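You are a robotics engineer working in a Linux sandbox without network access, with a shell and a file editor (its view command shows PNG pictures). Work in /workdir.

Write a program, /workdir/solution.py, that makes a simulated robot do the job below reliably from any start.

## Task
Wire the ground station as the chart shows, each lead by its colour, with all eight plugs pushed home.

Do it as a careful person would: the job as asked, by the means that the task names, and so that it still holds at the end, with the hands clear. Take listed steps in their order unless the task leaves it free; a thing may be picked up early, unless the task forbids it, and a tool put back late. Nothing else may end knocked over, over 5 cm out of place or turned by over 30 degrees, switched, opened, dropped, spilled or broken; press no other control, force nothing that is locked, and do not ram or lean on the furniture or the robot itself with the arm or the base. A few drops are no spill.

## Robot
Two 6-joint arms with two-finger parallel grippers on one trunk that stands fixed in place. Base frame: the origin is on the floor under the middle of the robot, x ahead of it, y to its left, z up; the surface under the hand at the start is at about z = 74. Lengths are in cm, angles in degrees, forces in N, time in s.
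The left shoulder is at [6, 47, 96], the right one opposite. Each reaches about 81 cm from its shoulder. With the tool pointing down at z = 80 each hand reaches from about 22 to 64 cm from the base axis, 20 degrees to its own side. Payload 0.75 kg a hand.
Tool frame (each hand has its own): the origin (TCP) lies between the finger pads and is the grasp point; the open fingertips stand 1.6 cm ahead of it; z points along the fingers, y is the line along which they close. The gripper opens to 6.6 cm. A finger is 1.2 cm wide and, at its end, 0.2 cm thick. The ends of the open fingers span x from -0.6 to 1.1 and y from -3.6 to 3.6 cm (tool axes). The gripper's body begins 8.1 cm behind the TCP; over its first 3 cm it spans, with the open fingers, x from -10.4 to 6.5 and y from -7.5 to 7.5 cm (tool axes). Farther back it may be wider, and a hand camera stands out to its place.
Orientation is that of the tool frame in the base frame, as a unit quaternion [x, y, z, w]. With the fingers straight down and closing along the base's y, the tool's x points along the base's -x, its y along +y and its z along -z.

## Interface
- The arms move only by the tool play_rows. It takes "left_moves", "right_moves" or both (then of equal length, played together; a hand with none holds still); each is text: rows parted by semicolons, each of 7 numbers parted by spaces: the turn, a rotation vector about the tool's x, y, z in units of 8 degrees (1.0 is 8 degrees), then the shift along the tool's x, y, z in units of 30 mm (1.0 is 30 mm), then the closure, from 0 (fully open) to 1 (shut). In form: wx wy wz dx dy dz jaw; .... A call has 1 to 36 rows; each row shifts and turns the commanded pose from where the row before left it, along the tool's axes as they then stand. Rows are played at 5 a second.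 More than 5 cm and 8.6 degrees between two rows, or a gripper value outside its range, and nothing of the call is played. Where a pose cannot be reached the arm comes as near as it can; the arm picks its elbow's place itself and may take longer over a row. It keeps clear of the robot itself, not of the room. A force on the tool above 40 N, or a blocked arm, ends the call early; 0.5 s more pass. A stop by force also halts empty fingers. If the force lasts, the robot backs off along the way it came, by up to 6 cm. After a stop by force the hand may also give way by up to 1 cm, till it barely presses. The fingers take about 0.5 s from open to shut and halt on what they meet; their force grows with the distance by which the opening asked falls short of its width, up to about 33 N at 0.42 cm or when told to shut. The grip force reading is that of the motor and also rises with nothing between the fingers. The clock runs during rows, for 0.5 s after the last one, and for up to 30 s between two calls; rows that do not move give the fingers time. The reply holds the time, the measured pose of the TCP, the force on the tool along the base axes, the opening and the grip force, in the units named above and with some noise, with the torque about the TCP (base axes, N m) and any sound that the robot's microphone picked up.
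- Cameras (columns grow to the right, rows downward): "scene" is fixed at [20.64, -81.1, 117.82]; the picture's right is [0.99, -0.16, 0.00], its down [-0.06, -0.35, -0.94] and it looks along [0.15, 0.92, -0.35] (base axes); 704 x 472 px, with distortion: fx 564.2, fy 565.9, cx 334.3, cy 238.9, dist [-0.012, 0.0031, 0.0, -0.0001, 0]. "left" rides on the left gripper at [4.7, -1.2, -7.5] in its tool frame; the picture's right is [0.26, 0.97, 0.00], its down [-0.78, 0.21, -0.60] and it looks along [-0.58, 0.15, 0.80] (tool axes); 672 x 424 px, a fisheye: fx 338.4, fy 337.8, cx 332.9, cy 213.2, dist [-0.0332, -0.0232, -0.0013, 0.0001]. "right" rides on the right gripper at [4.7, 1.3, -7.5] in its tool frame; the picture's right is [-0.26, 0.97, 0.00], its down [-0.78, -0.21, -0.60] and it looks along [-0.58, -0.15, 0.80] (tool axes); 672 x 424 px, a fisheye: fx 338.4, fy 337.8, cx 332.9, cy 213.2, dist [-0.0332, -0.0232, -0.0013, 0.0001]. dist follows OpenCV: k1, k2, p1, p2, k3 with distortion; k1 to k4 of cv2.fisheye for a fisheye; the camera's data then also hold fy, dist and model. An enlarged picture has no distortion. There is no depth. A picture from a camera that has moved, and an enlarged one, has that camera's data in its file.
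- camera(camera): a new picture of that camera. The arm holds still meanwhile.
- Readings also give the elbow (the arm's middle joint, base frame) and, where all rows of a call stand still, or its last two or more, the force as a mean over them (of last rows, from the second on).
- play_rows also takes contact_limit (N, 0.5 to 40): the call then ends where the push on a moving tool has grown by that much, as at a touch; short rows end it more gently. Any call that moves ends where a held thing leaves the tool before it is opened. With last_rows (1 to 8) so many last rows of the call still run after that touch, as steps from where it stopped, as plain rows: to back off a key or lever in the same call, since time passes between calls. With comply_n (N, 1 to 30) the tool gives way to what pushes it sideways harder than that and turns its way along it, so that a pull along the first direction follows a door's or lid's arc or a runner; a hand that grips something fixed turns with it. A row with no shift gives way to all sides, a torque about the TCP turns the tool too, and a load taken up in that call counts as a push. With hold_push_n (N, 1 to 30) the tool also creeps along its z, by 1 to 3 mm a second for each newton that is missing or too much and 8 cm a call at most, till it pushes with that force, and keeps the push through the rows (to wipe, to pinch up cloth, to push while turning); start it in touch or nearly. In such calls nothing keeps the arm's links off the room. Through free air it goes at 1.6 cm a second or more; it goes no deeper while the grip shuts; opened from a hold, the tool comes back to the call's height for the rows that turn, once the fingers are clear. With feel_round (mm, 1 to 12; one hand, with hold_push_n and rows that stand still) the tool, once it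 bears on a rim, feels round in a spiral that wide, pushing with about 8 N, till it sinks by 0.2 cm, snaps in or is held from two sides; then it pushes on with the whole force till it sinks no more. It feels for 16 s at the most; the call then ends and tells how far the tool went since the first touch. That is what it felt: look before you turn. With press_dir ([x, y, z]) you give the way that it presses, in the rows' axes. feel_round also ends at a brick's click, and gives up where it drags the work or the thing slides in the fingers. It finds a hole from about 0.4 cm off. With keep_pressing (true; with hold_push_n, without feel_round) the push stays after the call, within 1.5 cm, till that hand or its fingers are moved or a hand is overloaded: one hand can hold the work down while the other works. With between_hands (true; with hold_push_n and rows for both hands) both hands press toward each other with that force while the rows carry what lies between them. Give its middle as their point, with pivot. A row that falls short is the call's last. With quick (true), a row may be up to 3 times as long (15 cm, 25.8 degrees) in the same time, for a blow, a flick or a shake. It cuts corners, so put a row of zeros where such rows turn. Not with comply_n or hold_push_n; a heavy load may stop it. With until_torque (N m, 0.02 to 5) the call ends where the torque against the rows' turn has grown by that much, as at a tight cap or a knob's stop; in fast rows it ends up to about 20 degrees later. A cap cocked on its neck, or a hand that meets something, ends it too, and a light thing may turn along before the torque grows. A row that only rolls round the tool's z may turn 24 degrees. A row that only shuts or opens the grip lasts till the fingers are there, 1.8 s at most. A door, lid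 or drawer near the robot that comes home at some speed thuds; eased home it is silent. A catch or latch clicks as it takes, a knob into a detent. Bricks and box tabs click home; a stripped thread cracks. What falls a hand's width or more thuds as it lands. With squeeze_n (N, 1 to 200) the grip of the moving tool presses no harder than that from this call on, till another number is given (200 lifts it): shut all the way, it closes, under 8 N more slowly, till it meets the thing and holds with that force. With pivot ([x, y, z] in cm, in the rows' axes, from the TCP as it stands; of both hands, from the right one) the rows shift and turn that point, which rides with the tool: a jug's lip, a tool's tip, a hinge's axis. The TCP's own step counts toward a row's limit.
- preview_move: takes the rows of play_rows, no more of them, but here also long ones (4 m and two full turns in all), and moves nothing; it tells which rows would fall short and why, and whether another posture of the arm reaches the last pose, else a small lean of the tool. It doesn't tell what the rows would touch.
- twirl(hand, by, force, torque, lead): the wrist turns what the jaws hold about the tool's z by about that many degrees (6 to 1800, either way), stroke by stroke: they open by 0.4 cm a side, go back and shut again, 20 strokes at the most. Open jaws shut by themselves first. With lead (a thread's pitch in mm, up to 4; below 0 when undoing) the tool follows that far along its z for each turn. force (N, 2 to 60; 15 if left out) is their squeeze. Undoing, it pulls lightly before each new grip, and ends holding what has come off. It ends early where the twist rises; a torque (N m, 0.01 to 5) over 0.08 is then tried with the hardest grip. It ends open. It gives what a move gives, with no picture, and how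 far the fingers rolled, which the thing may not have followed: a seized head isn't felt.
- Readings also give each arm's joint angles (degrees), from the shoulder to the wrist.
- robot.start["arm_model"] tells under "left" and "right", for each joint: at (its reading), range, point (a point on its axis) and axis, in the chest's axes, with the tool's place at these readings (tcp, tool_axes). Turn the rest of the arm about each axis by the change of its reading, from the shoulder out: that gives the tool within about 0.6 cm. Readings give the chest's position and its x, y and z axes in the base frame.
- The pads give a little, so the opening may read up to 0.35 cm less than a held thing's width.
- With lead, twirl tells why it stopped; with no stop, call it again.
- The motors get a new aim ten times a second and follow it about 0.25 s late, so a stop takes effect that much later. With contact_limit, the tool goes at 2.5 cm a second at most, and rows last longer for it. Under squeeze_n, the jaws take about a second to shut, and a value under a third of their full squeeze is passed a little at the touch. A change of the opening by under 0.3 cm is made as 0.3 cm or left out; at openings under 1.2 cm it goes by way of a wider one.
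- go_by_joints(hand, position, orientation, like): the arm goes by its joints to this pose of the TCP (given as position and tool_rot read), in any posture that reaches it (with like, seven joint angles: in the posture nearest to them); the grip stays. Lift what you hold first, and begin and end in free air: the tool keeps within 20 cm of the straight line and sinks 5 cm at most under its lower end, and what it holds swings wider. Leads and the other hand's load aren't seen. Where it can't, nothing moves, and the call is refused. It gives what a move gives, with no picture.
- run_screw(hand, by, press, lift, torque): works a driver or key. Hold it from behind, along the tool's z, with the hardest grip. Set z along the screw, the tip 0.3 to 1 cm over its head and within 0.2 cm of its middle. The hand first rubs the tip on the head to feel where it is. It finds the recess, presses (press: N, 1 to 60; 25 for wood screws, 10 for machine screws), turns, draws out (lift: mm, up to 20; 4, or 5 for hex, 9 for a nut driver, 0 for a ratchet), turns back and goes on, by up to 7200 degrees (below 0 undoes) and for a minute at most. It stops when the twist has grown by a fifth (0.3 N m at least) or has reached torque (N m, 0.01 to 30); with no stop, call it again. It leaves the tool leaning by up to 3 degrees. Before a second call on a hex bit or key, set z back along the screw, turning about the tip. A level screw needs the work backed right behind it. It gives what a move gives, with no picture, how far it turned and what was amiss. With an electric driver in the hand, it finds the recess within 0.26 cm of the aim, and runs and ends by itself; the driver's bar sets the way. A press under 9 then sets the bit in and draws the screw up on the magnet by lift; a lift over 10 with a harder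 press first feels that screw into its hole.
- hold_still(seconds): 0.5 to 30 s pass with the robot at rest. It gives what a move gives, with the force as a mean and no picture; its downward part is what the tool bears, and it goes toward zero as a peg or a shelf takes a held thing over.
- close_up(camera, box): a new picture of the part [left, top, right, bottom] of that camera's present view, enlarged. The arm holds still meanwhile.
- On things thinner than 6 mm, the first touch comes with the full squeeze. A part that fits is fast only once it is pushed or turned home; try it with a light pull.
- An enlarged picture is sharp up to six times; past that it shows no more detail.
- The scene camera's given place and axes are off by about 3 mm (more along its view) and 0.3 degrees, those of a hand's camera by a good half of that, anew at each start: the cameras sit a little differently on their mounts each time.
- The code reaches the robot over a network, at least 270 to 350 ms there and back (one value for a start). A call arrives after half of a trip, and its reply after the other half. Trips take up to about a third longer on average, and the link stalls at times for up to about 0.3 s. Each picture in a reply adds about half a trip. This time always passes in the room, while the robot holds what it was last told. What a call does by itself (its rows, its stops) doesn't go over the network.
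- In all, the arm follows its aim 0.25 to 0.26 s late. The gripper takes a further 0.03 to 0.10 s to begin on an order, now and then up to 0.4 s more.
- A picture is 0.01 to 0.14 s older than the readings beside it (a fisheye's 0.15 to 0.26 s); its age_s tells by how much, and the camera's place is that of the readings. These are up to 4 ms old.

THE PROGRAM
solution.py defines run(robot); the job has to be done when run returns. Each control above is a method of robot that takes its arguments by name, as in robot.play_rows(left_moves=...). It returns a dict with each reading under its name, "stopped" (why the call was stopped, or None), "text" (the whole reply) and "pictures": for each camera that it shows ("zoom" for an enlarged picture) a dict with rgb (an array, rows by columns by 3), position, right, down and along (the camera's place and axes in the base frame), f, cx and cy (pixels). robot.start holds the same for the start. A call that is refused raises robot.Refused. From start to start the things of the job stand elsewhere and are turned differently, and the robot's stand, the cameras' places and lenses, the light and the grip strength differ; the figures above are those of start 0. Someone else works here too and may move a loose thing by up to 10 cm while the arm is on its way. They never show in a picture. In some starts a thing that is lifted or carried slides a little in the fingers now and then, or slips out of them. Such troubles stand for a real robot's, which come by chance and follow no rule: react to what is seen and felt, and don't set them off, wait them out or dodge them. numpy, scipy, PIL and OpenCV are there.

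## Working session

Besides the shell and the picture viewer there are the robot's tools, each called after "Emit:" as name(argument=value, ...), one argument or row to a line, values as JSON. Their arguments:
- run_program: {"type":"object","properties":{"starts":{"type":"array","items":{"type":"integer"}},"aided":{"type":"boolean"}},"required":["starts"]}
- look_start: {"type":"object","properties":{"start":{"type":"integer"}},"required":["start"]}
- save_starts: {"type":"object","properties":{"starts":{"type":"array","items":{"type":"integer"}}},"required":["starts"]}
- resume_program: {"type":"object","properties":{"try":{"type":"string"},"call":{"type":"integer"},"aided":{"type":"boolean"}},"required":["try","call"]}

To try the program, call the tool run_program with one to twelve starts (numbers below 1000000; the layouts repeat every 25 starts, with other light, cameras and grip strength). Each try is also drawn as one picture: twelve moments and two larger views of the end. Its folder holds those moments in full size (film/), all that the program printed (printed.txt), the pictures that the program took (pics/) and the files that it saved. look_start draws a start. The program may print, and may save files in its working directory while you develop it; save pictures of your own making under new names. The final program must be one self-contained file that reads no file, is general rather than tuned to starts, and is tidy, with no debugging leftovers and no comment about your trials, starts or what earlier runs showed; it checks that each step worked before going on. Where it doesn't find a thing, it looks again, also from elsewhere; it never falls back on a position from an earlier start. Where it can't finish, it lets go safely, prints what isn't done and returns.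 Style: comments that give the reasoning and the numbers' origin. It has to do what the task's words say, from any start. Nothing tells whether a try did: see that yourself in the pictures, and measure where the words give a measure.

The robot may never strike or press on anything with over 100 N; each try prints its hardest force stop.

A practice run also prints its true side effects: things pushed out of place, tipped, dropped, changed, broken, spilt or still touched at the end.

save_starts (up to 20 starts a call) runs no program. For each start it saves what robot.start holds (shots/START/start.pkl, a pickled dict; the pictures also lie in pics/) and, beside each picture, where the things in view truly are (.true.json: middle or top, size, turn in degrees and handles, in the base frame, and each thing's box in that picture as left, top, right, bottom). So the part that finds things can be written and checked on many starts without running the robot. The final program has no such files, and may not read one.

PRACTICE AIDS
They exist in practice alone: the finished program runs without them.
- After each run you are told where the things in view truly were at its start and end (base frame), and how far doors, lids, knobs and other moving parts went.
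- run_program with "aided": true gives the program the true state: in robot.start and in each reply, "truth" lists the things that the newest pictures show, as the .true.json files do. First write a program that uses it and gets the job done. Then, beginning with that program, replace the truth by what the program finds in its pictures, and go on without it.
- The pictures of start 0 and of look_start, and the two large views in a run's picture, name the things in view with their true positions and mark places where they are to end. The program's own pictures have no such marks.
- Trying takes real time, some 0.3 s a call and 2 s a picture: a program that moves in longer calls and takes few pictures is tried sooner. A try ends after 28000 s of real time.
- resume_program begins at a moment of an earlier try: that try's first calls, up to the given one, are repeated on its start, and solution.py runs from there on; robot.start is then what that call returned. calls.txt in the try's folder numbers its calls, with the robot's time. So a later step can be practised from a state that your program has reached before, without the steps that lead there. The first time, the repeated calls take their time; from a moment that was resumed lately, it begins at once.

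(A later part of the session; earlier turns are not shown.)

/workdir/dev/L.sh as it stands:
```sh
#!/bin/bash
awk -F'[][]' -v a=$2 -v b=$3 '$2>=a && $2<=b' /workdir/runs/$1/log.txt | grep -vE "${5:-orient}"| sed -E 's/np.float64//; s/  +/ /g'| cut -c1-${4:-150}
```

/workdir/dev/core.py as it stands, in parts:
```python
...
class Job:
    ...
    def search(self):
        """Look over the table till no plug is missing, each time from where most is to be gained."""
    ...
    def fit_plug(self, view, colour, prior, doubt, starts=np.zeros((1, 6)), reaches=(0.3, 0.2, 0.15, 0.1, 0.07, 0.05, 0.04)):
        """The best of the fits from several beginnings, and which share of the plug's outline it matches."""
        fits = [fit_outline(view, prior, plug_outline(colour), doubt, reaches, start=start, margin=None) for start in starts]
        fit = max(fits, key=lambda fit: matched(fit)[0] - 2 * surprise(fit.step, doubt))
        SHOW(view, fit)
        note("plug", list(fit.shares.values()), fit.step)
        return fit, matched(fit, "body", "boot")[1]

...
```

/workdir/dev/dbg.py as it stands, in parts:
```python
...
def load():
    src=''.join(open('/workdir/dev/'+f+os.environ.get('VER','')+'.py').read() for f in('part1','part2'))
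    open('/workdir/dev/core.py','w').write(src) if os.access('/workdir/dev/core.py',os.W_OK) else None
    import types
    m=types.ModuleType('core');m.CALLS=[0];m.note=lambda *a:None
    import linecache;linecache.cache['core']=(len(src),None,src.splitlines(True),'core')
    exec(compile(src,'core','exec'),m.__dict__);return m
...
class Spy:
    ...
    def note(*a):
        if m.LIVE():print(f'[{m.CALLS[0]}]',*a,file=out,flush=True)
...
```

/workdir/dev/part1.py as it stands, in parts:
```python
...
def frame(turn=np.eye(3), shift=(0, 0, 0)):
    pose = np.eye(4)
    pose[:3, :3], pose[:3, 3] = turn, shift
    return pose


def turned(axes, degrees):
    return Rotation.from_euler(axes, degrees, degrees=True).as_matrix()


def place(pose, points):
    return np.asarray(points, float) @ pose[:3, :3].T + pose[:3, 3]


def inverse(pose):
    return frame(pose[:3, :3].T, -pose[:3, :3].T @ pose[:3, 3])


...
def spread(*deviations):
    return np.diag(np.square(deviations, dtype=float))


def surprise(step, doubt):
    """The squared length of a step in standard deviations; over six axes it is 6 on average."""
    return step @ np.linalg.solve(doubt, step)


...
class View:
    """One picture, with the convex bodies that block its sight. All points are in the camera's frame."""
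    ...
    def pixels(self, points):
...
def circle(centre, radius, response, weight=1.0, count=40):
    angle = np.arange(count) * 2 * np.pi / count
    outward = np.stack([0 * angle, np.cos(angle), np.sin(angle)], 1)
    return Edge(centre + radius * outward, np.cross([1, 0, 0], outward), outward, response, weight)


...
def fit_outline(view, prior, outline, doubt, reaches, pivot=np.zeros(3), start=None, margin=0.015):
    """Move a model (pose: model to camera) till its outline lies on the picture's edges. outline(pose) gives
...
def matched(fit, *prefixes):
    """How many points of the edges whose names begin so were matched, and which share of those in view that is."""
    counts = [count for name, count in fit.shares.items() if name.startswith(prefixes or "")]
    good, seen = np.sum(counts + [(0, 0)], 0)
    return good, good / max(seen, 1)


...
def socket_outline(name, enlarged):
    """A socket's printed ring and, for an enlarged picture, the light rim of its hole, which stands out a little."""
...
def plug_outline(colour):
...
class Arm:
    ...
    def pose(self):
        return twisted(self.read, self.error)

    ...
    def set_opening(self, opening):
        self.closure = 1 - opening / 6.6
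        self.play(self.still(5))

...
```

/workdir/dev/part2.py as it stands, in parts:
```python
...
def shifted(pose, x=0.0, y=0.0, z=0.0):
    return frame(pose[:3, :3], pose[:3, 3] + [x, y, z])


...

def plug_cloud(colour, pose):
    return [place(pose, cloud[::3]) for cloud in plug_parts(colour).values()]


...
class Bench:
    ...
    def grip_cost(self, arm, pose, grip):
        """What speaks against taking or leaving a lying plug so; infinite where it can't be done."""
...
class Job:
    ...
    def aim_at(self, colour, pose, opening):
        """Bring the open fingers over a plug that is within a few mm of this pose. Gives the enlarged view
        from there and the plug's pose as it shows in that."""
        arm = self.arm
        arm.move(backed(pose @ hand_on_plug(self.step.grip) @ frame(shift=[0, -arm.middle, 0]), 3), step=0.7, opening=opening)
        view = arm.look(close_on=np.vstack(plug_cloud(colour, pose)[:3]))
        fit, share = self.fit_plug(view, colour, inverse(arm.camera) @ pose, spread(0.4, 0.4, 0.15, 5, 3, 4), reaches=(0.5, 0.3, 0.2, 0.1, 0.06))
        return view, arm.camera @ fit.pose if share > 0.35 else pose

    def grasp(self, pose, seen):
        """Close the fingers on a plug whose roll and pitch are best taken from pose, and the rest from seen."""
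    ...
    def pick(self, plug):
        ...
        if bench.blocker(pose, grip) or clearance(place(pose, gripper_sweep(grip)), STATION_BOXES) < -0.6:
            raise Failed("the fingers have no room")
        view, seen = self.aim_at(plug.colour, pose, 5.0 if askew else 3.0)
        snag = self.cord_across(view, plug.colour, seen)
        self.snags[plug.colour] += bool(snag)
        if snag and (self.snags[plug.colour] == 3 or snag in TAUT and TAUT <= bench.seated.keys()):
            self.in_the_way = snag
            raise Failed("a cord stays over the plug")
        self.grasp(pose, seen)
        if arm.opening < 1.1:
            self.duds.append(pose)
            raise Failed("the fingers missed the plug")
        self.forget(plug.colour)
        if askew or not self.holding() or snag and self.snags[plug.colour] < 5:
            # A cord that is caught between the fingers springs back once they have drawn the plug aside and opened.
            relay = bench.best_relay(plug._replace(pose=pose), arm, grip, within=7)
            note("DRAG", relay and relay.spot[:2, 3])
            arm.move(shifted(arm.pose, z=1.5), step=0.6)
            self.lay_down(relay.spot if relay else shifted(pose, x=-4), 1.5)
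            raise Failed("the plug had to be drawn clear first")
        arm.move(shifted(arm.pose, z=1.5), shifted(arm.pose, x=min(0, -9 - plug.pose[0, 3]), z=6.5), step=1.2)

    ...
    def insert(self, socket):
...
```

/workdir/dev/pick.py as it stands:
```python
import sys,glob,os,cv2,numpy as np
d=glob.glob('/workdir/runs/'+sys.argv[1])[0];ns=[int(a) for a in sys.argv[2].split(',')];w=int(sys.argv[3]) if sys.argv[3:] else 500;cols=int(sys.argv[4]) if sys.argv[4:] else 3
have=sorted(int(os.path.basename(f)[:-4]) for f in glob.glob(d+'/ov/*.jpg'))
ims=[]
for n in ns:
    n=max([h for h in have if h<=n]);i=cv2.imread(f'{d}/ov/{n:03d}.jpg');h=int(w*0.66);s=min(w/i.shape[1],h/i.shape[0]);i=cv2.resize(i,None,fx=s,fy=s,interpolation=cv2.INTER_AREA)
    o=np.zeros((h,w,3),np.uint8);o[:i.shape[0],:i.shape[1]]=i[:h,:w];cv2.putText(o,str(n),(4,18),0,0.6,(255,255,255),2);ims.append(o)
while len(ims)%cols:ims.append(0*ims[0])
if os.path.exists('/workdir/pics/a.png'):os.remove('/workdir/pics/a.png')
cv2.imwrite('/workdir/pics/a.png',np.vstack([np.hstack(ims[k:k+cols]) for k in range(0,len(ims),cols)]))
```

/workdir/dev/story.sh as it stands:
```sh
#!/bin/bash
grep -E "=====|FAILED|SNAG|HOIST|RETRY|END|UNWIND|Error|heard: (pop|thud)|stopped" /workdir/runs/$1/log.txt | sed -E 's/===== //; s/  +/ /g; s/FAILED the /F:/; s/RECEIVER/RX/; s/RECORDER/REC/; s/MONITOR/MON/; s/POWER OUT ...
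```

```bash
cd /workdir; python - <<'E'
p='dev/part2.py'; s=open(p).read()
s=s.replace('''        self.grasp(pose, seen)
        if arm.opening < 1.1:
            self.duds.append(pose)
''','''        self.grasp(pose, seen)
        if arm.opening > 1.5 and not snag:
            # A twisted cord may hold its plug up on an edge; pads that come at a slant find two of its faces.
            note("SLANT")
            arm.set_opening(2.6)
            self.grasp(pose @ frame(turned("x", -20 * arm.sign)), shifted(seen, z=0.5))
        if arm.opening < 1.1:
            self.duds.append(pose)
''')
open(p,'w').write(s)
E
cat > solution.py <<'E'
import sys; sys.path.insert(0,'/workdir/dev')
import dbg
def run(robot): dbg.run(robot, replay=('024_start116', 270))
E
sed -n 268,273p runs/024_start116/calls.txt | cut -c1-150
```

```text
268 560.0 s close_up
269 563.3 s play_rows
270 565.3 s play_rows
271 567.2 s play_rows
272 573.4 s play_rows
273 575.6 s play_rows
```

Emit:
resume_program(
  try="024_start116",
  call=270,
  aided=true,
)

```text
start 116: the program ran to its end; ended at 930 s after 165 calls; force stops 0; side effects: none; picture: runs/025_start116/film.png
truly, at the start (base frame, cm): power lead middle [28.8, 4.0, 74.4]; power plug middle [40.5, 4.0, 74.7], turned -108.0 degrees; power plug middle [38.9, -3.0, 74.7], turned -109.0 degrees; power lead middle [35.7, 8.2, 74.3]; power plug middle [43.5, 17.4, 74.7], turned -57.0 degrees; power plug middle [47.3, 11.3, 74.7], turned -58.0 degrees; video lead middle [27.5, -15.3, 74.3]; video plug middle [38.1, -9.2, 74.7], turned -77.0 degrees; video plug middle [39.7, -16.3, 74.7], turned -78.0 degrees; video lead middle [27.3, -25.8, 74.3]; video plug middle [38.9, -22.0, 74.7], turned -89.0 degrees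; video plug middle [39.0, -29.2, 74.7], turned -89.0 degrees; propeller carton middle [42.0, 36.0, 74.9], turned -6.0 degrees
truly, at the end (base frame, cm): power lead middle [42.6, 4.1, 78.2]; power plug middle [49.3, 11.6, 78.4], turned -90.0 degrees; power plug middle [49.3, 4.2, 78.4], turned -91.0 degrees; power lead middle [43.8, 3.2, 79.7]; power plug middle [49.2, 16.4, 78.5], turned 90.0 degrees; power plug middle [49.3, -8.6, 78.4], turned -73.0 degrees; video lead middle [41.3, -11.4, 76.8]; video plug middle [49.5, -22.2, 78.4], turned -91.0 degrees; video plug middle [49.5, -0.6, 78.4], turned -89.0 degrees; video lead middle [38.2, -20.6, 76.1]; video plug middle [49.5, -14.6, 78.4], turned -90.0 degrees; video plug middle [49.5, -27.0, 78.4], turned -90.0 degrees; propeller carton middle [42.0, 36.0, 74.9], turned -6.0 degrees; brown pizza-style box right front ear middle [32.6, 46.4, 74.1], turned to -0.0 degrees (shut 90.0, open 0.0); brown pizza-style box right side middle [41.8, 46.4, 74.1], turned to 0.0 degrees (shut 90.0, open 0.0); brown pizza-style box wall top middle [30.0, 57.5, 74.1], turned to -0.0 degrees (shut 90.0, open 0.0)
truly, parts that move: brown pizza-style box right front ear turns from 90 (shut) to 0 (open) degrees: -0 at the start, -0 to -0 on the way, -0 at the end; brown pizza-style box right side turns from 90 (shut) to 0 (open) degrees: 0 at the start, 0 to 0 on the way, 0 at the end; brown pizza-style box wall top turns from 90 (shut) to 0 (open) degrees: -0 at the start, -0 to -0 on the way, -0 at the end; brown pizza-style box right back ear turns from 90 (shut) to 0 (open) degrees: 0 at the start, 0 to 0 on the way, 0 at the end; brown pizza-style box right lid wing turns from 90 (shut) to 0 (open) degrees: 0 at the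 start, 0 to 0 on the way, 0 at the end; brown pizza-style box inner wall turns from 90 (shut) to 0 (open) degrees: -0 at the start, -0 to -0 on the way, -0 at the end
```

```bash
cd /workdir; dev/story.sh 025_start116; dev/L.sh 025_start116 270 300 170 "orient|creep|push"; python dev/pick.py 025_start116 278,280,310,340,370,435 420 3
```

```text
[279] F:drag;[281] red [-15.8 11.6] R25 RX DC IN;[311] black [-11.6 17.4] L25 P A;[314] F:moved;[314] red P B L25 [-7. 25.5];[325] pop;[334] black [-14.1 15.3] L0 [-17. 4.5];[348] red [-6.5 26. ] L25 P B;[350] F:moved;[350] red [-6.2 23. ] L35 P B;[380] black [-18. 6.2] L15 P A;[435] END 8;
[270] width 1.68
[270] SLANT
[272] down [-5.6 7.4 4.2] [0.01 0.12 0.27]
[273] width 1.79
[273] DRAG [-15. 6.]
[279] FAILED the plug had to be drawn clear first
[281] loose red(-16,12,66:0.96) black(-9,20,72:0.69)
[281] order 43.7 red 12 ('RECEIVER DC IN', (3.8)) [1. 1.] [0. 1.]
[281] ===== red [-15.8 11.6] right 25 RECEIVER DC IN
[284] loose red(-16,11,66:1.17) black(-12,17,66:0.95)
[286] plug [(58, 104), (16, 16), (4, 15)] [ 0.08 0.1 -0.04 -1.21 1.49 0.96]
[287] down [ -7.4 -13.6 7.5] [-0.14 -0.09 -0.03]
[288] width 1.29
[292] plug [(78, 107), (14, 14), (1, 8)] [-0.05 -0.01 -0.38 0.17 1.09 0.65]
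[292] mouth ok [(40, 40)] [ 0.01 -0.03 0.02 -0.01 -0.02 -0.03]
[294] plug [(78, 107), (14, 14), (3, 8)] [-0. -0. -0. 0.22 0.28 -0.05]
[294] mouth ok [(33, 33)] [-0.02 -0. -0.03 -0.03 0.02 0.01]
```

View /workdir/pics/a.png

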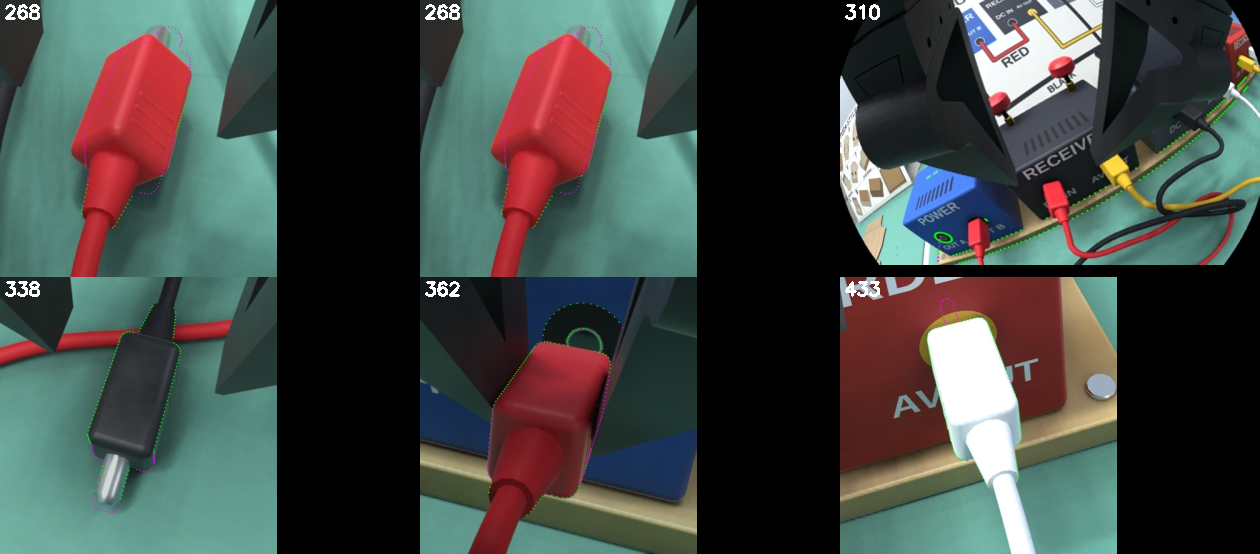

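```bash
cd /workdir; cat > dev/t_aim.py <<'E'
import sys,os,glob,pickle,re,numpy as np,cv2,time
sys.path.insert(0,'/workdir/dev');import dbg
m=dbg.load();m.SHOW=lambda*a:0
allsh=[];ims=[]
for d in sorted(glob.glob('/workdir/runs/'+sys.argv[1])):
    L=open(d+'/log.txt').read()
    for f in sorted(glob.glob(d+'/raw/*.pkl')):
        r=pickle.load(open(f,'rb'));fs=[x for x in r['fits'] if x['caller']=='plug aim_at']
        if not fs:continue
        x=fs[0];n=int(f[-7:-4])
        if m.inverse(m.inverse(r['camera']))[2,3] and (r['camera']@x['prior'])[2,3]>2:continue
        sh=m.matched(m.Fit(0,0,0,x['shares']),'body','boot')[1];allsh.append(sh)
        if sh>0.6:continue
        p=dict(r['pic']);p['rgb']=cv2.imdecode(p['rgb'],1);v=m.View(p);v.blockers=r['blockers']
        t=time.time()
        starts=[[0,0,0.2*(roll!=0)+0.02*abs(pitch),roll,pitch,0] for roll,pitch in((0,0),(-25,0),(25,0),(45,0),(0,15),(0,-15))]
        fit,s2=m.Job.fit_plug(None,v,x['colour'],x['prior'],m.spread(0.5,0.4,0.3,30,12,5),starts,(0.5,0.3,0.2,0.1,0.06))
        w=re.search(r'\[%d\] width (\S+)'%(n+2),L);nx=re.findall(r'\[%d\] plug .*\] \[(.*)\]'%(n+6),L)
        if s2>sh+0.08:
            print(d[-4:],n,x['colour'],round(sh,2),round(s2,2),np.round(fit.step,1),w and w[1],' '.join(nx[-1].split()) if nx else '')
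            o=m.plug_outline(x['colour'])(fit.pose);im=np.clip(v.rgb[...,::-1],0,255).astype(np.uint8).copy()
            for e in o.values():
                for q in v.pixels(m.place(fit.pose,e.points)):cv2.circle(im,tuple(q.astype(int)),2,(255,0,255),-1)
            im=cv2.resize(im[::-1,::-1],(200,200),interpolation=cv2.INTER_AREA);cv2.putText(im,f'{d[-3:]}:{n}',(2,14),0,0.5,(255,255,255),1);ims.append(im)
print(len(allsh),np.round(np.percentile(allsh,[1,5,10,25,50,75]),2))
while len(ims)%6:ims.append(0*ims[0])
cv2.imwrite('/workdir/pics/b.png',np.vstack([np.hstack(ims[k:k+6]) for k in range(0,min(len(ims),36),6)]))
E
python dev/t_aim.py '02[24]_*'
```

```text
rt49 197 black 0.59 0.76 [ 0.1 -0.  -0.3  1.2  0.4 -3.4] 1.27 0.08 0.01 -0.11 -0.05 -0.3 0.21
rt49 381 black 0.45 0.7 [ 0.4  0.  -0.3 -0.9  8.1 -1.6] 1.3 0.09 0.03 -0.21 -0.03 4.61 1.39
rt50 12 black 0.59 0.92 [ 0.3  0.1 -0.3 -0.4 -1.  -0.2] 1.27 0.08 0.15 -0.19 0.23 -3.79 -0.28
rt50 256 yellow 0.17 0.33 [  0.2   0.    0.1 -30.3   2.5  -0.4] 1.65 
rt50 304 yellow 0.42 1.0 [ -0.    0.    0.2 -16.9   6.7   4. ] 1.3 
rt50 323 yellow 0.46 0.83 [ -0.1  -0.    0.1 -14.6   4.6  -5. ] 1.27 -0.13 -0.02 -0.37 0.16 -13.63 0.14
rt50 343 yellow 0.49 0.98 [  0.   -0.2  -0.1 -18.2   0.5  -6.2] 1.3 0.04 0.01 -0.27 -0.61 1.14 0.2
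rt50 419 yellow 0.06 0.29 [ 0.1 -0.  -0.  19.8 11.9 -1.4] 1.3 
rt50 480 black 0.48 0.85 [ 0.7  0.1 -0.3  1.4  8.8  1.6] 1.29 0.26 -0.01 0.02 -0.07 5.91 0.5
rt50 546 black 0.42 0.71 [ 0.3  0.  -0.1  1.3 12.9 -2.1] 1.3 0.04 -0.07 -0. -0.23 6.58 -0.98
rt51 234 red 0.31 1.0 [-0.1  0.1  0.2 39.  -1.1  1.1] 1.8 
rt51 248 red 0.3 0.86 [  0.1   0.1   0.  -26.6  -0.4   0.7] 1.29 0.19 -0.03 -0.22 0.01 -0.05 -1.32
rt57 226 black 0.59 0.69 [-0.   0.  -0.3 -0.9  4.8  1. ] 1.29 
rt58 383 red 0.4 0.8 [ 0.1 -0.1  0.  -5.5 11.2  0.8] 1.28 0.06 0.01 0.53 -0.02 10.03 -0.71
rt63 273 black 0.56 0.83 [ 0.4  0.1 -0.4 -1.  -1.9  1.4] 1.28 
rt71 275 red 0.26 0.98 [ -0.2  -0.2   0.4 -11.7  31.    8.6] 1.3 0.04 0.02 0.49 -0.38 28.98 0.1
t102 290 red 0.22 0.77 [ 0.2 -0.   0.  -7.2 19.3  4.7] 1.29 -0.13 0.01 0.29 -0.77 22.77 -0.54
t102 321 black 0.42 0.82 [ 0.3  0.1 -0.5  3.9  6.5  2.2] 1.29 0.28 -0. -0.64 0.29 2.62 -0.66
t104 10 black 0.6 0.71 [ 0.2  0.2 -0.1 -0.3 -1.4 -0.6] 1.29 
t110 259 black 0.59 0.93 [ 0.5  0.1 -0.5  1.5  0.4 -0. ] 1.29 0.19 0.01 -0.23 0.17 -4.61 0.73
t115 227 black 0.57 0.88 [ 0.5  0.  -0.4 -0.9 -1.3 -2.3] 1.29 0.19 -0. -0.14 -0.25 -4.64 -0.99
t116 63 black 0.28 0.63 [  0.1  -0.1   0.  -18.5   6.   -0.5] 1.29 
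t116 221 black 0.42 0.82 [  0.   -0.1  -0.  -15.9   7.4   1.2] 1.29 -0.31 0.01 0.01 0.27 3.3 -1.27
t116 254 red 0.53 0.88 [-0.  -0.   0.1 -3.4 15.   0.8] 1.29 
t116 268 red 0.33 1.0 [ 0.1  0.1  0.1 39.9 -1.1  0.1] 1.68 
t116 283 red 0.32 1.0 [  0.1  -0.   -0.1 -41.2   0.8  -1.4] 1.83 
t116 299 red 0.52 1.0 [ 0.1  0.1  0.  28.2 -1.   0.4] 1.79 
t116 314 red 0.51 0.67 [  0.2   0.   -0.1 -18.8   3.2  -0.6] 1.68 
t116 329 black 0.58 0.92 [ 0.2 -0.  -0.1 -1.6 11.6  1.5] 1.29 
t116 375 black 0.57 0.86 [ 0.3  0.  -0.4 -1.7 -0.   1.1] 1.29 0.22 0.05 -0.1 0.19 -3.96 0.13
t118 316 black 0.56 0.88 [ 0.4  0.  -0.5  1.6  0.1  0.9] 1.31 0.14 0.02 -0.22 0.24 -4.44 0.67
t119 212 black 0.59 0.98 [ 0.5  0.1 -0.4  0.3 -2.1  0.3] 1.29 
t119 226 black 0.58 0.88 [ 0.5  0.2 -0.5 -0.1 -0.9 -0.2] 1.29 
t123 211 black 0.6 0.91 [ 0.5  0.  -0.4 -0.1 -1.5 -0.2] 1.29 0.27 0.04 -0.24 0.4 -3.88 0.42
t123 259 black 0.39 0.85 [ 0.6  0.2 -0.3  2.3 14.2  1.8] 1.29 0.6 -0. 0.04 0.25 1.98 1.52
t123 306 black 0.51 0.88 [ 0.2  0.1 -0.1  1.9 17.3 -2.5] 1.29 -0.18 -0.02 0.2 -0.53 15.48 -0.91
264 [0.2  0.42 0.53 0.64 0.81 0.91]
```

View /workdir/pics/b.png

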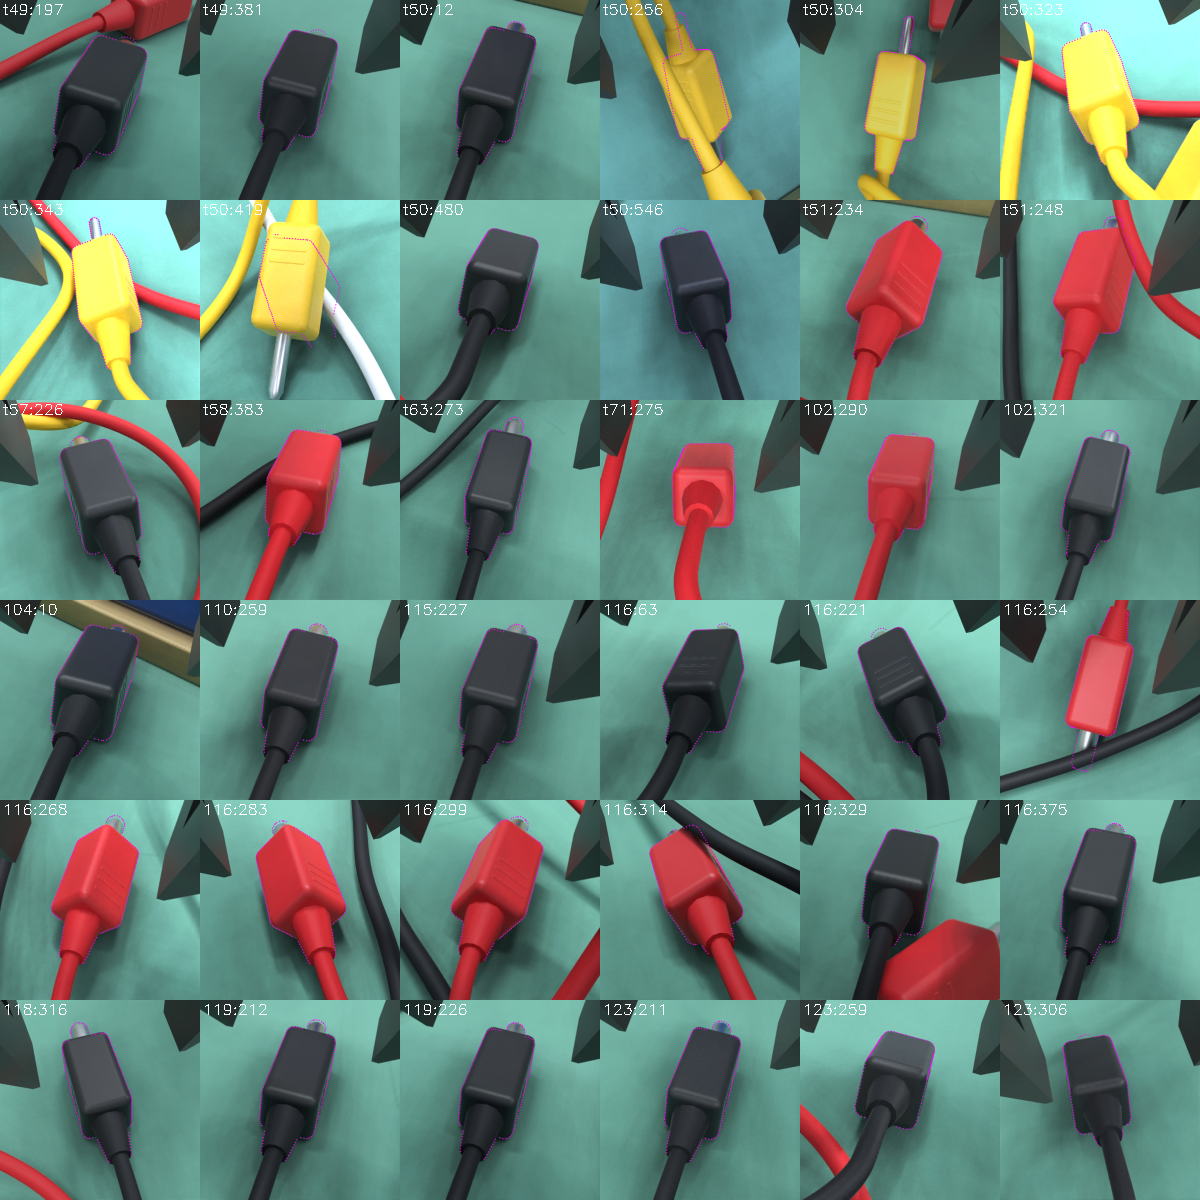

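```bash
cd /workdir; python - <<'E'
p='dev/part2.py'; s=open(p).read()
s=s.replace('''        self.grasp(pose, seen)
        if arm.opening > 1.5 and not snag:
            # A twisted cord may hold its plug up on an edge; pads that come at a slant find two of its faces.
            note("SLANT")
            arm.set_opening(2.6)
            self.grasp(pose @ frame(turned("x", -20 * arm.sign)), shifted(seen, z=0.5))
''','''        # The hand leans with a plug that doesn't lie flat; rolled, it must stay higher, for the sake of its lower finger.
        pitch, roll = lean_of(seen)
        leaning = pose @ frame(turned("YX", [pitch, roll]))
        note("lean", round(pitch), round(roll), bench.grip_cost(arm, leaning, grip))
        if bench.grip_cost(arm, leaning, grip) < 30:
            self.grasp(leaning, shifted(seen, z=0.025 * abs(roll)))
        else:
            self.grasp(pose, seen)
''')
s=s.replace('''        fit, share = self.fit_plug(view, colour, inverse(arm.camera) @ pose, spread(0.4, 0.4, 0.15, 5, 3, 4), reaches=(0.5, 0.3, 0.2, 0.1, 0.06))
        return view, arm.camera @ fit.pose if share > 0.35 else pose
''','''        prior, reaches = inverse(arm.camera) @ pose, (0.5, 0.3, 0.2, 0.1, 0.06)
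        fit, share = self.fit_plug(view, colour, prior, spread(0.4, 0.4, 0.15, 5, 3, 4), reaches=reaches)
        if share < 0.6 and not self.step.source:
            # The stiff cord may hold a loose plug's tail up, or twist it onto an edge.
            starts = [[0, 0, 0.2, roll, pitch, 0] for roll, pitch in ((-25, 0), (25, 0), (45, 0), (0, 15), (0, -15))]
            propped = self.fit_plug(view, colour, prior, spread(0.5, 0.4, 0.2, 30, 12, 5), starts, reaches)
            if propped[1] > max(0.5, share + 0.1) and any(lean_of(arm.camera @ propped[0].pose)):
                fit, share = propped
        return view, arm.camera @ fit.pose if share > 0.35 else pose
''')
s=s.replace('''def plug_cloud(colour, pose):''','''def lean_of(plug):
    """The pitch and roll with which a hand should follow a loose plug. The pads square up a slight roll by
    themselves, and with more than this the gripper would come too near the table."""
    _, pitch, roll = Rotation.from_matrix(plug[:3, :3]).as_euler("ZYX", degrees=True)
    lean = np.array([pitch, (roll + 45) % 90 - 45])
    return np.clip(lean, [-10, -20], 20) * (np.abs(lean) > [8, 15])


def plug_cloud(colour, pose):''')
open(p,'w').write(s)
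E
sed -i "s/270))/268))/" solution.py; grep -n "def fp2" -A6 dev/dbg.py | head -3
```

```text
77:    def fp2(job,view,colour,prior,doubt,*a,**k):
78-        both=fp(job,view,colour,prior,doubt,*a,**k);r=both[0]
79-        if hasattr(view,'rec'):
```

Emit:
resume_program(
  try="024_start116",
  call=268,
  aided=true,
)

```text
start 116: the program ran to its end; ended at 783 s after 97 calls; force stops 0; side effects: none; picture: runs/026_start116/film.png
truly, at the start (base frame, cm): power lead middle [28.8, 4.0, 74.4]; power plug middle [40.5, 4.0, 74.7], turned -108.0 degrees; power plug middle [38.9, -3.0, 74.7], turned -109.0 degrees; power lead middle [35.7, 8.2, 74.3]; power plug middle [43.5, 17.4, 74.7], turned -57.0 degrees; power plug middle [47.3, 11.3, 74.7], turned -58.0 degrees; video lead middle [27.5, -15.3, 74.3]; video plug middle [38.1, -9.2, 74.7], turned -77.0 degrees; video plug middle [39.7, -16.3, 74.7], turned -78.0 degrees; video lead middle [27.3, -25.8, 74.3]; video plug middle [38.9, -22.0, 74.7], turned -89.0 degrees; video plug middle [39.0, -29.2, 74.7], turned -89.0 degrees; propeller carton middle [42.0, 36.0, 74.9], turned -6.0 degrees
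truly, at the end (base frame, cm): power lead middle [43.9, 1.4, 77.8]; power plug middle [49.3, 11.6, 78.4], turned -89.0 degrees; power plug middle [49.3, 4.2, 78.4], turned -91.0 degrees; power lead middle [42.3, 3.5, 77.9]; power plug middle [49.3, 16.4, 78.5], turned -90.0 degrees; power plug middle [49.3, -8.6, 78.4], turned -123.0 degrees; video lead middle [41.2, -11.4, 76.9]; video plug middle [49.5, -22.2, 78.4], turned -91.0 degrees; video plug middle [49.5, -0.6, 78.4], turned -89.0 degrees; video lead middle [38.2, -20.6, 76.2]; video plug middle [49.5, -14.6, 78.4], turned -90.0 degrees; video plug middle [49.5, -27.0, 78.4], turned -90.0 degrees; propeller carton middle [42.0, 36.0, 74.9], turned -6.0 degrees; brown pizza-style box right front ear middle [32.6, 46.4, 74.1], turned to -0.0 degrees (shut 90.0, open 0.0); brown pizza-style box right side middle [41.8, 46.4, 74.1], turned to 0.0 degrees (shut 90.0, open 0.0); brown pizza-style box wall top middle [30.0, 57.5, 74.1], turned to -0.0 degrees (shut 90.0, open 0.0)
truly, parts that move: brown pizza-style box right front ear turns from 90 (shut) to 0 (open) degrees: -0 at the start, -0 to -0 on the way, -0 at the end; brown pizza-style box right side turns from 90 (shut) to 0 (open) degrees: 0 at the start, 0 to 0 on the way, 0 at the end; brown pizza-style box wall top turns from 90 (shut) to 0 (open) degrees: -0 at the start, -0 to -0 on the way, -0 at the end; brown pizza-style box right back ear turns from 90 (shut) to 0 (open) degrees: 0 at the start, 0 to 0 on the way, 0 at the end; brown pizza-style box right lid wing turns from 90 (shut) to 0 (open) degrees: 0 at the start, 0 to 0 on the way, 0 at the end; brown pizza-style box inner wall turns from 90 (shut) to 0 (open) degrees: -0 at the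 start, -0 to -0 on the way, -0 at the end
```

```bash
cd /workdir; dev/story.sh 026_start116; dev/L.sh 026_start116 268 280 170 "orient|creep|push"; grep -E "lean|width" runs/026_start116/log.txt
```

```text
[276] F:drag;[278] red [-16.1 9.1] R25 RX DC IN;[309] black [-9.6 19.5] L25 P A;[365] END 8;
[268] plug [(22, 103), (19, 20), (3, 18)] [ 0.08 -0.02 0.03 -3.24 0.23 -3.24]
[268] plug [(99, 99), (23, 23), (5, 18)] [ 0.08 0.09 0.09 40.02 -1.15 0.1 ]
[268] lean 0 20 inf
[269] down [-0.2 -0.2 3.1] [ 0.13 -0.01 0.29]
[270] width 1.79
[270] DRAG [-15. 6.]
[276] FAILED the plug had to be drawn clear first
[278] loose red(-16,9,90:0.99) black(-9,20,72:0.69)
[278] order 41.6 red 9 ('RECEIVER DC IN', (3.8)) [0.8 1. ] [0. 1.]
[278] ===== red [-16.1 9.1] right 25 RECEIVER DC IN
[268] lean 0 20 inf
[270] width 1.79
[283] lean 0 -20 0.21201796097778286
[285] width 1.33
[314] lean 0 0 0.0
[316] width 1.29
```

```bash
cd /workdir; dev/L.sh 024_start110 318 330 170 "creep|push"; grep -h " gap " runs/024_*/log.txt runs/022_*/log.txt | awk '{print $(NF-1)}' | sort -n | awk '{a[NR]=$1} END{print NR, a[1], a[int(NR*0.01)], a[int(NR*0.1)], a[int(NR*.5)], a[int(NR*.9)], a[int(NR*.99)], a[NR]}'; grep " gap " runs/024_*/log.txt runs/022_*/log.txt | awk '$(NF-1)>0.15 || $NF<0.35' | sed 's/runs.//; s/.log.txt//' ; python dev/pick.py 024_start110 321,323,325,326 420 2
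```

```text
[318] orient 0.75 [14. 1. 47. 1.] [-0.01 -0.06 -0.01 -0.06 0.04 0.01] 0.8 sd [0.04 0.04 0.04 0.12 0.17 0.1 ]
[319] plug [(106, 109), (19, 19), (1, 25)] [ 0.02 -0. 0.01 0.25 -0.39 0.18]
[319] gap RECORDER AV OUT -0.02 0.98
[322] orient 0.75 [ 0. 0. 51. 1.] [-0.07 -0.01 -0.07 0.06 0.09 -0.04] 1.1 sd [0.06 0.06 0.06 0.15 0.26 0.14]
[322] orient 0.6 [ 1. 1. 51. 1.] [-0.08 -0.01 -0.05 0.01 0.09 -0.07] 0.0 sd [0.16 0.08 0.16 0.39 0.55 0.34]
[322] orient BAD
[323] plug [(88, 105), (17, 17), (2, 15)] [-0.26 0.06 0.08 -0.1 -0.25 1.22]
[323] gap POWER OUT A 0.26 0.86
[325] orient 0.75 [ 5. 0.83 45. 1. ] [-0.04 -0.03 -0.04 -0.01 0.06 -0.02] 0.4 sd [0.06 0.03 0.06 0.15 0.26 0.15]
[325] orient 0.6 [ 4. 1. 45. 1.] [-0.06 -0.03 -0.03 -0.07 0.03 -0.04] 0.0 sd [0.15 0.06 0.13 0.39 0.51 0.33]
[325] orient BAD
[326] plug [(87, 106), (18, 18), (0, 16)] [-0.23 -0.02 0.1 -0.61 -0.51 1.15]
[326] gap POWER OUT A 0.23 0.85
[326] ===== black POWER OUT A left 25 POWER OUT A
[328] orient 0.75 [ 3. 1. 51. 1.] [-0.05 -0.06 -0.03 -0.03 0.05 -0.07] 0.5 sd [0.07 0.04 0.07 0.16 0.27 0.15]
[328] orient 0.6 [ 5. 1. 51. 1.] [-0.03 -0.06 -0.05 -0.05 0.06 -0.08] 0.0 sd [0.13 0.06 0.08 0.26 0.53 0.25]
[328] orient BAD
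[330] plug [(97, 107), (16, 16), (8, 14)] [ 0.01 -0.01 0.04 -0.3 0.08 1.16]
386 -0.18 -0.15 -0.07 -0.01 0.07 0.18 0.63
024_start110:[323] gap POWER OUT A 0.26 0.86
024_start110:[326] gap POWER OUT A 0.23 0.85
022_start50:[274] gap RECEIVER AV OUT -0.18 0.04
022_start50:[277] gap RECEIVER AV OUT -0.15 0.06
022_start58:[455] gap MONITOR DC IN 0.18 0.75
022_start71:[388] gap MONITOR DC IN 0.6 0.77
022_start71:[391] gap MONITOR DC IN 0.63 0.85
```

View /workdir/pics/a.png

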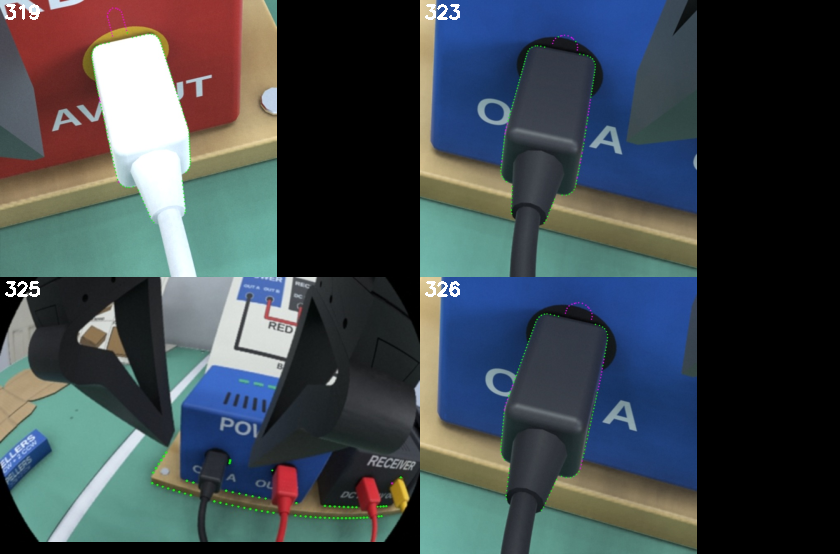

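```bash
cd /workdir; cat > dev/t_chk.py <<'E'
import sys,os,glob,pickle,re,numpy as np,cv2,time
sys.path.insert(0,'/workdir/dev');import dbg
m=dbg.load();m.SHOW=lambda*a:0
rows=[]
for d in sorted(glob.glob('/workdir/runs/'+sys.argv[1])):
    L=open(d+'/log.txt').read()
    for n,sock,gap,sh in re.findall(r'\[(\d+)\] gap ([A-Z ]+) (\S+) (\S+)',L):
        n=int(n);r=pickle.load(open(f'{d}/raw/{n:03d}.pkl','rb'));x=r['fits'][0]
        r0=pickle.load(open(f'{d}/raw/{n-1:03d}.pkl','rb'));doubt=r0['fits'][0]['doubt']
        p=dict(r['pic']);p['rgb']=cv2.imdecode(p['rgb'],1);v=m.View(p);v.blockers=list(r['blockers'])+m.plug_cloud(x['colour'],x['prior'])
        e=m.socket_outline(sock,False)
        f=m.fit_outline(v,m.inverse(r['camera']),lambda _:e,doubt,(0.3,0.2,0.12,0.06,0.06),r['pose'][:3,3],margin=0.006)
        good=m.matched(f)[0]>=8 and m.matched(f)[1]>0.6 and m.surprise(f.step,doubt)<40
        prior=f.pose@r['camera']@x['prior'] if good else x['prior']
        starts=[[-g,0,-0.03*dr,0,-dr,0] for g,dr in((0,0),(0.35,0),(0.7,5),(0.7,12),(1.1,12),(1.1,25))]
        fit,s2=m.Job.fit_plug(None,v,x['colour'],prior,x['doubt'],starts)
        rows.append((sock,float(gap),-fit.step[0],good))
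        if abs(fit.step[0])>0.14 or float(gap)>0.14:print(d[-4:],n,sock,gap,round(-fit.step[0],2),good,m.matched(f),round(s2,2))
for s in m.SOCKETS:
    a=np.array([r[1:] for r in rows if r[0]==s and r[1]<0.5]);print(s,len(a),a.mean(0).round(2),a.std(0).round(3))
E
python dev/t_chk.py '02[24]_*'
```

```text
rt51 312 POWER OUT B 0.13 0.16 True (np.int64(12), np.float64(0.8)) 0.98
rt58 455 MONITOR DC IN 0.18 0.12 True (np.int64(14), np.float64(1.0)) 0.79
rt63 367 POWER OUT B 0.14 0.16 True (np.int64(12), np.float64(1.0)) 0.99
rt64 212 MONITOR DC IN -0.15 -0.14 True (np.int64(16), np.float64(1.0)) 0.76
rt71 388 MONITOR DC IN 0.6 0.63 True (np.int64(15), np.float64(1.0)) 0.78
rt71 391 MONITOR DC IN 0.63 0.57 True (np.int64(19), np.float64(1.0)) 0.83
t105 300 RECEIVER DC IN 0.15 0.15 False (np.int64(0), np.float64(0.0)) 1.0
t106 168 MONITOR DC IN -0.13 -0.16 True (np.int64(11), np.float64(1.0)) 0.76
t110 323 POWER OUT A 0.26 0.19 True (np.int64(9), np.float64(0.9)) 0.89
t110 326 POWER OUT A 0.23 0.18 True (np.int64(9), np.float64(0.6923076923076923)) 0.85
POWER OUT A 43 [0.02 0.02 1.  ] [0.07 0.06 0.  ]
POWER OUT B 52 [0.03 0.04 1.  ] [0.05 0.05 0.  ]
RECEIVER DC IN 51 [0.04 0.04 0.  ] [0.04 0.04 0.  ]
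RECEIVER AV OUT 51 [-0.02 -0.01  1.  ] [0.05 0.04 0.  ]
MONITOR DC IN 39 [-0.01 -0.    1.  ] [0.07 0.07 0.  ]
MONITOR AV IN 50 [-0.01  0.    1.  ] [0.04 0.02 0.  ]
RECORDER AV IN 49 [-0.06 -0.04  0.98] [0.03 0.02 0.14]
RECORDER AV OUT 49 [-0.03 -0.01  1.  ] [0.03 0.02 0.  ]
```

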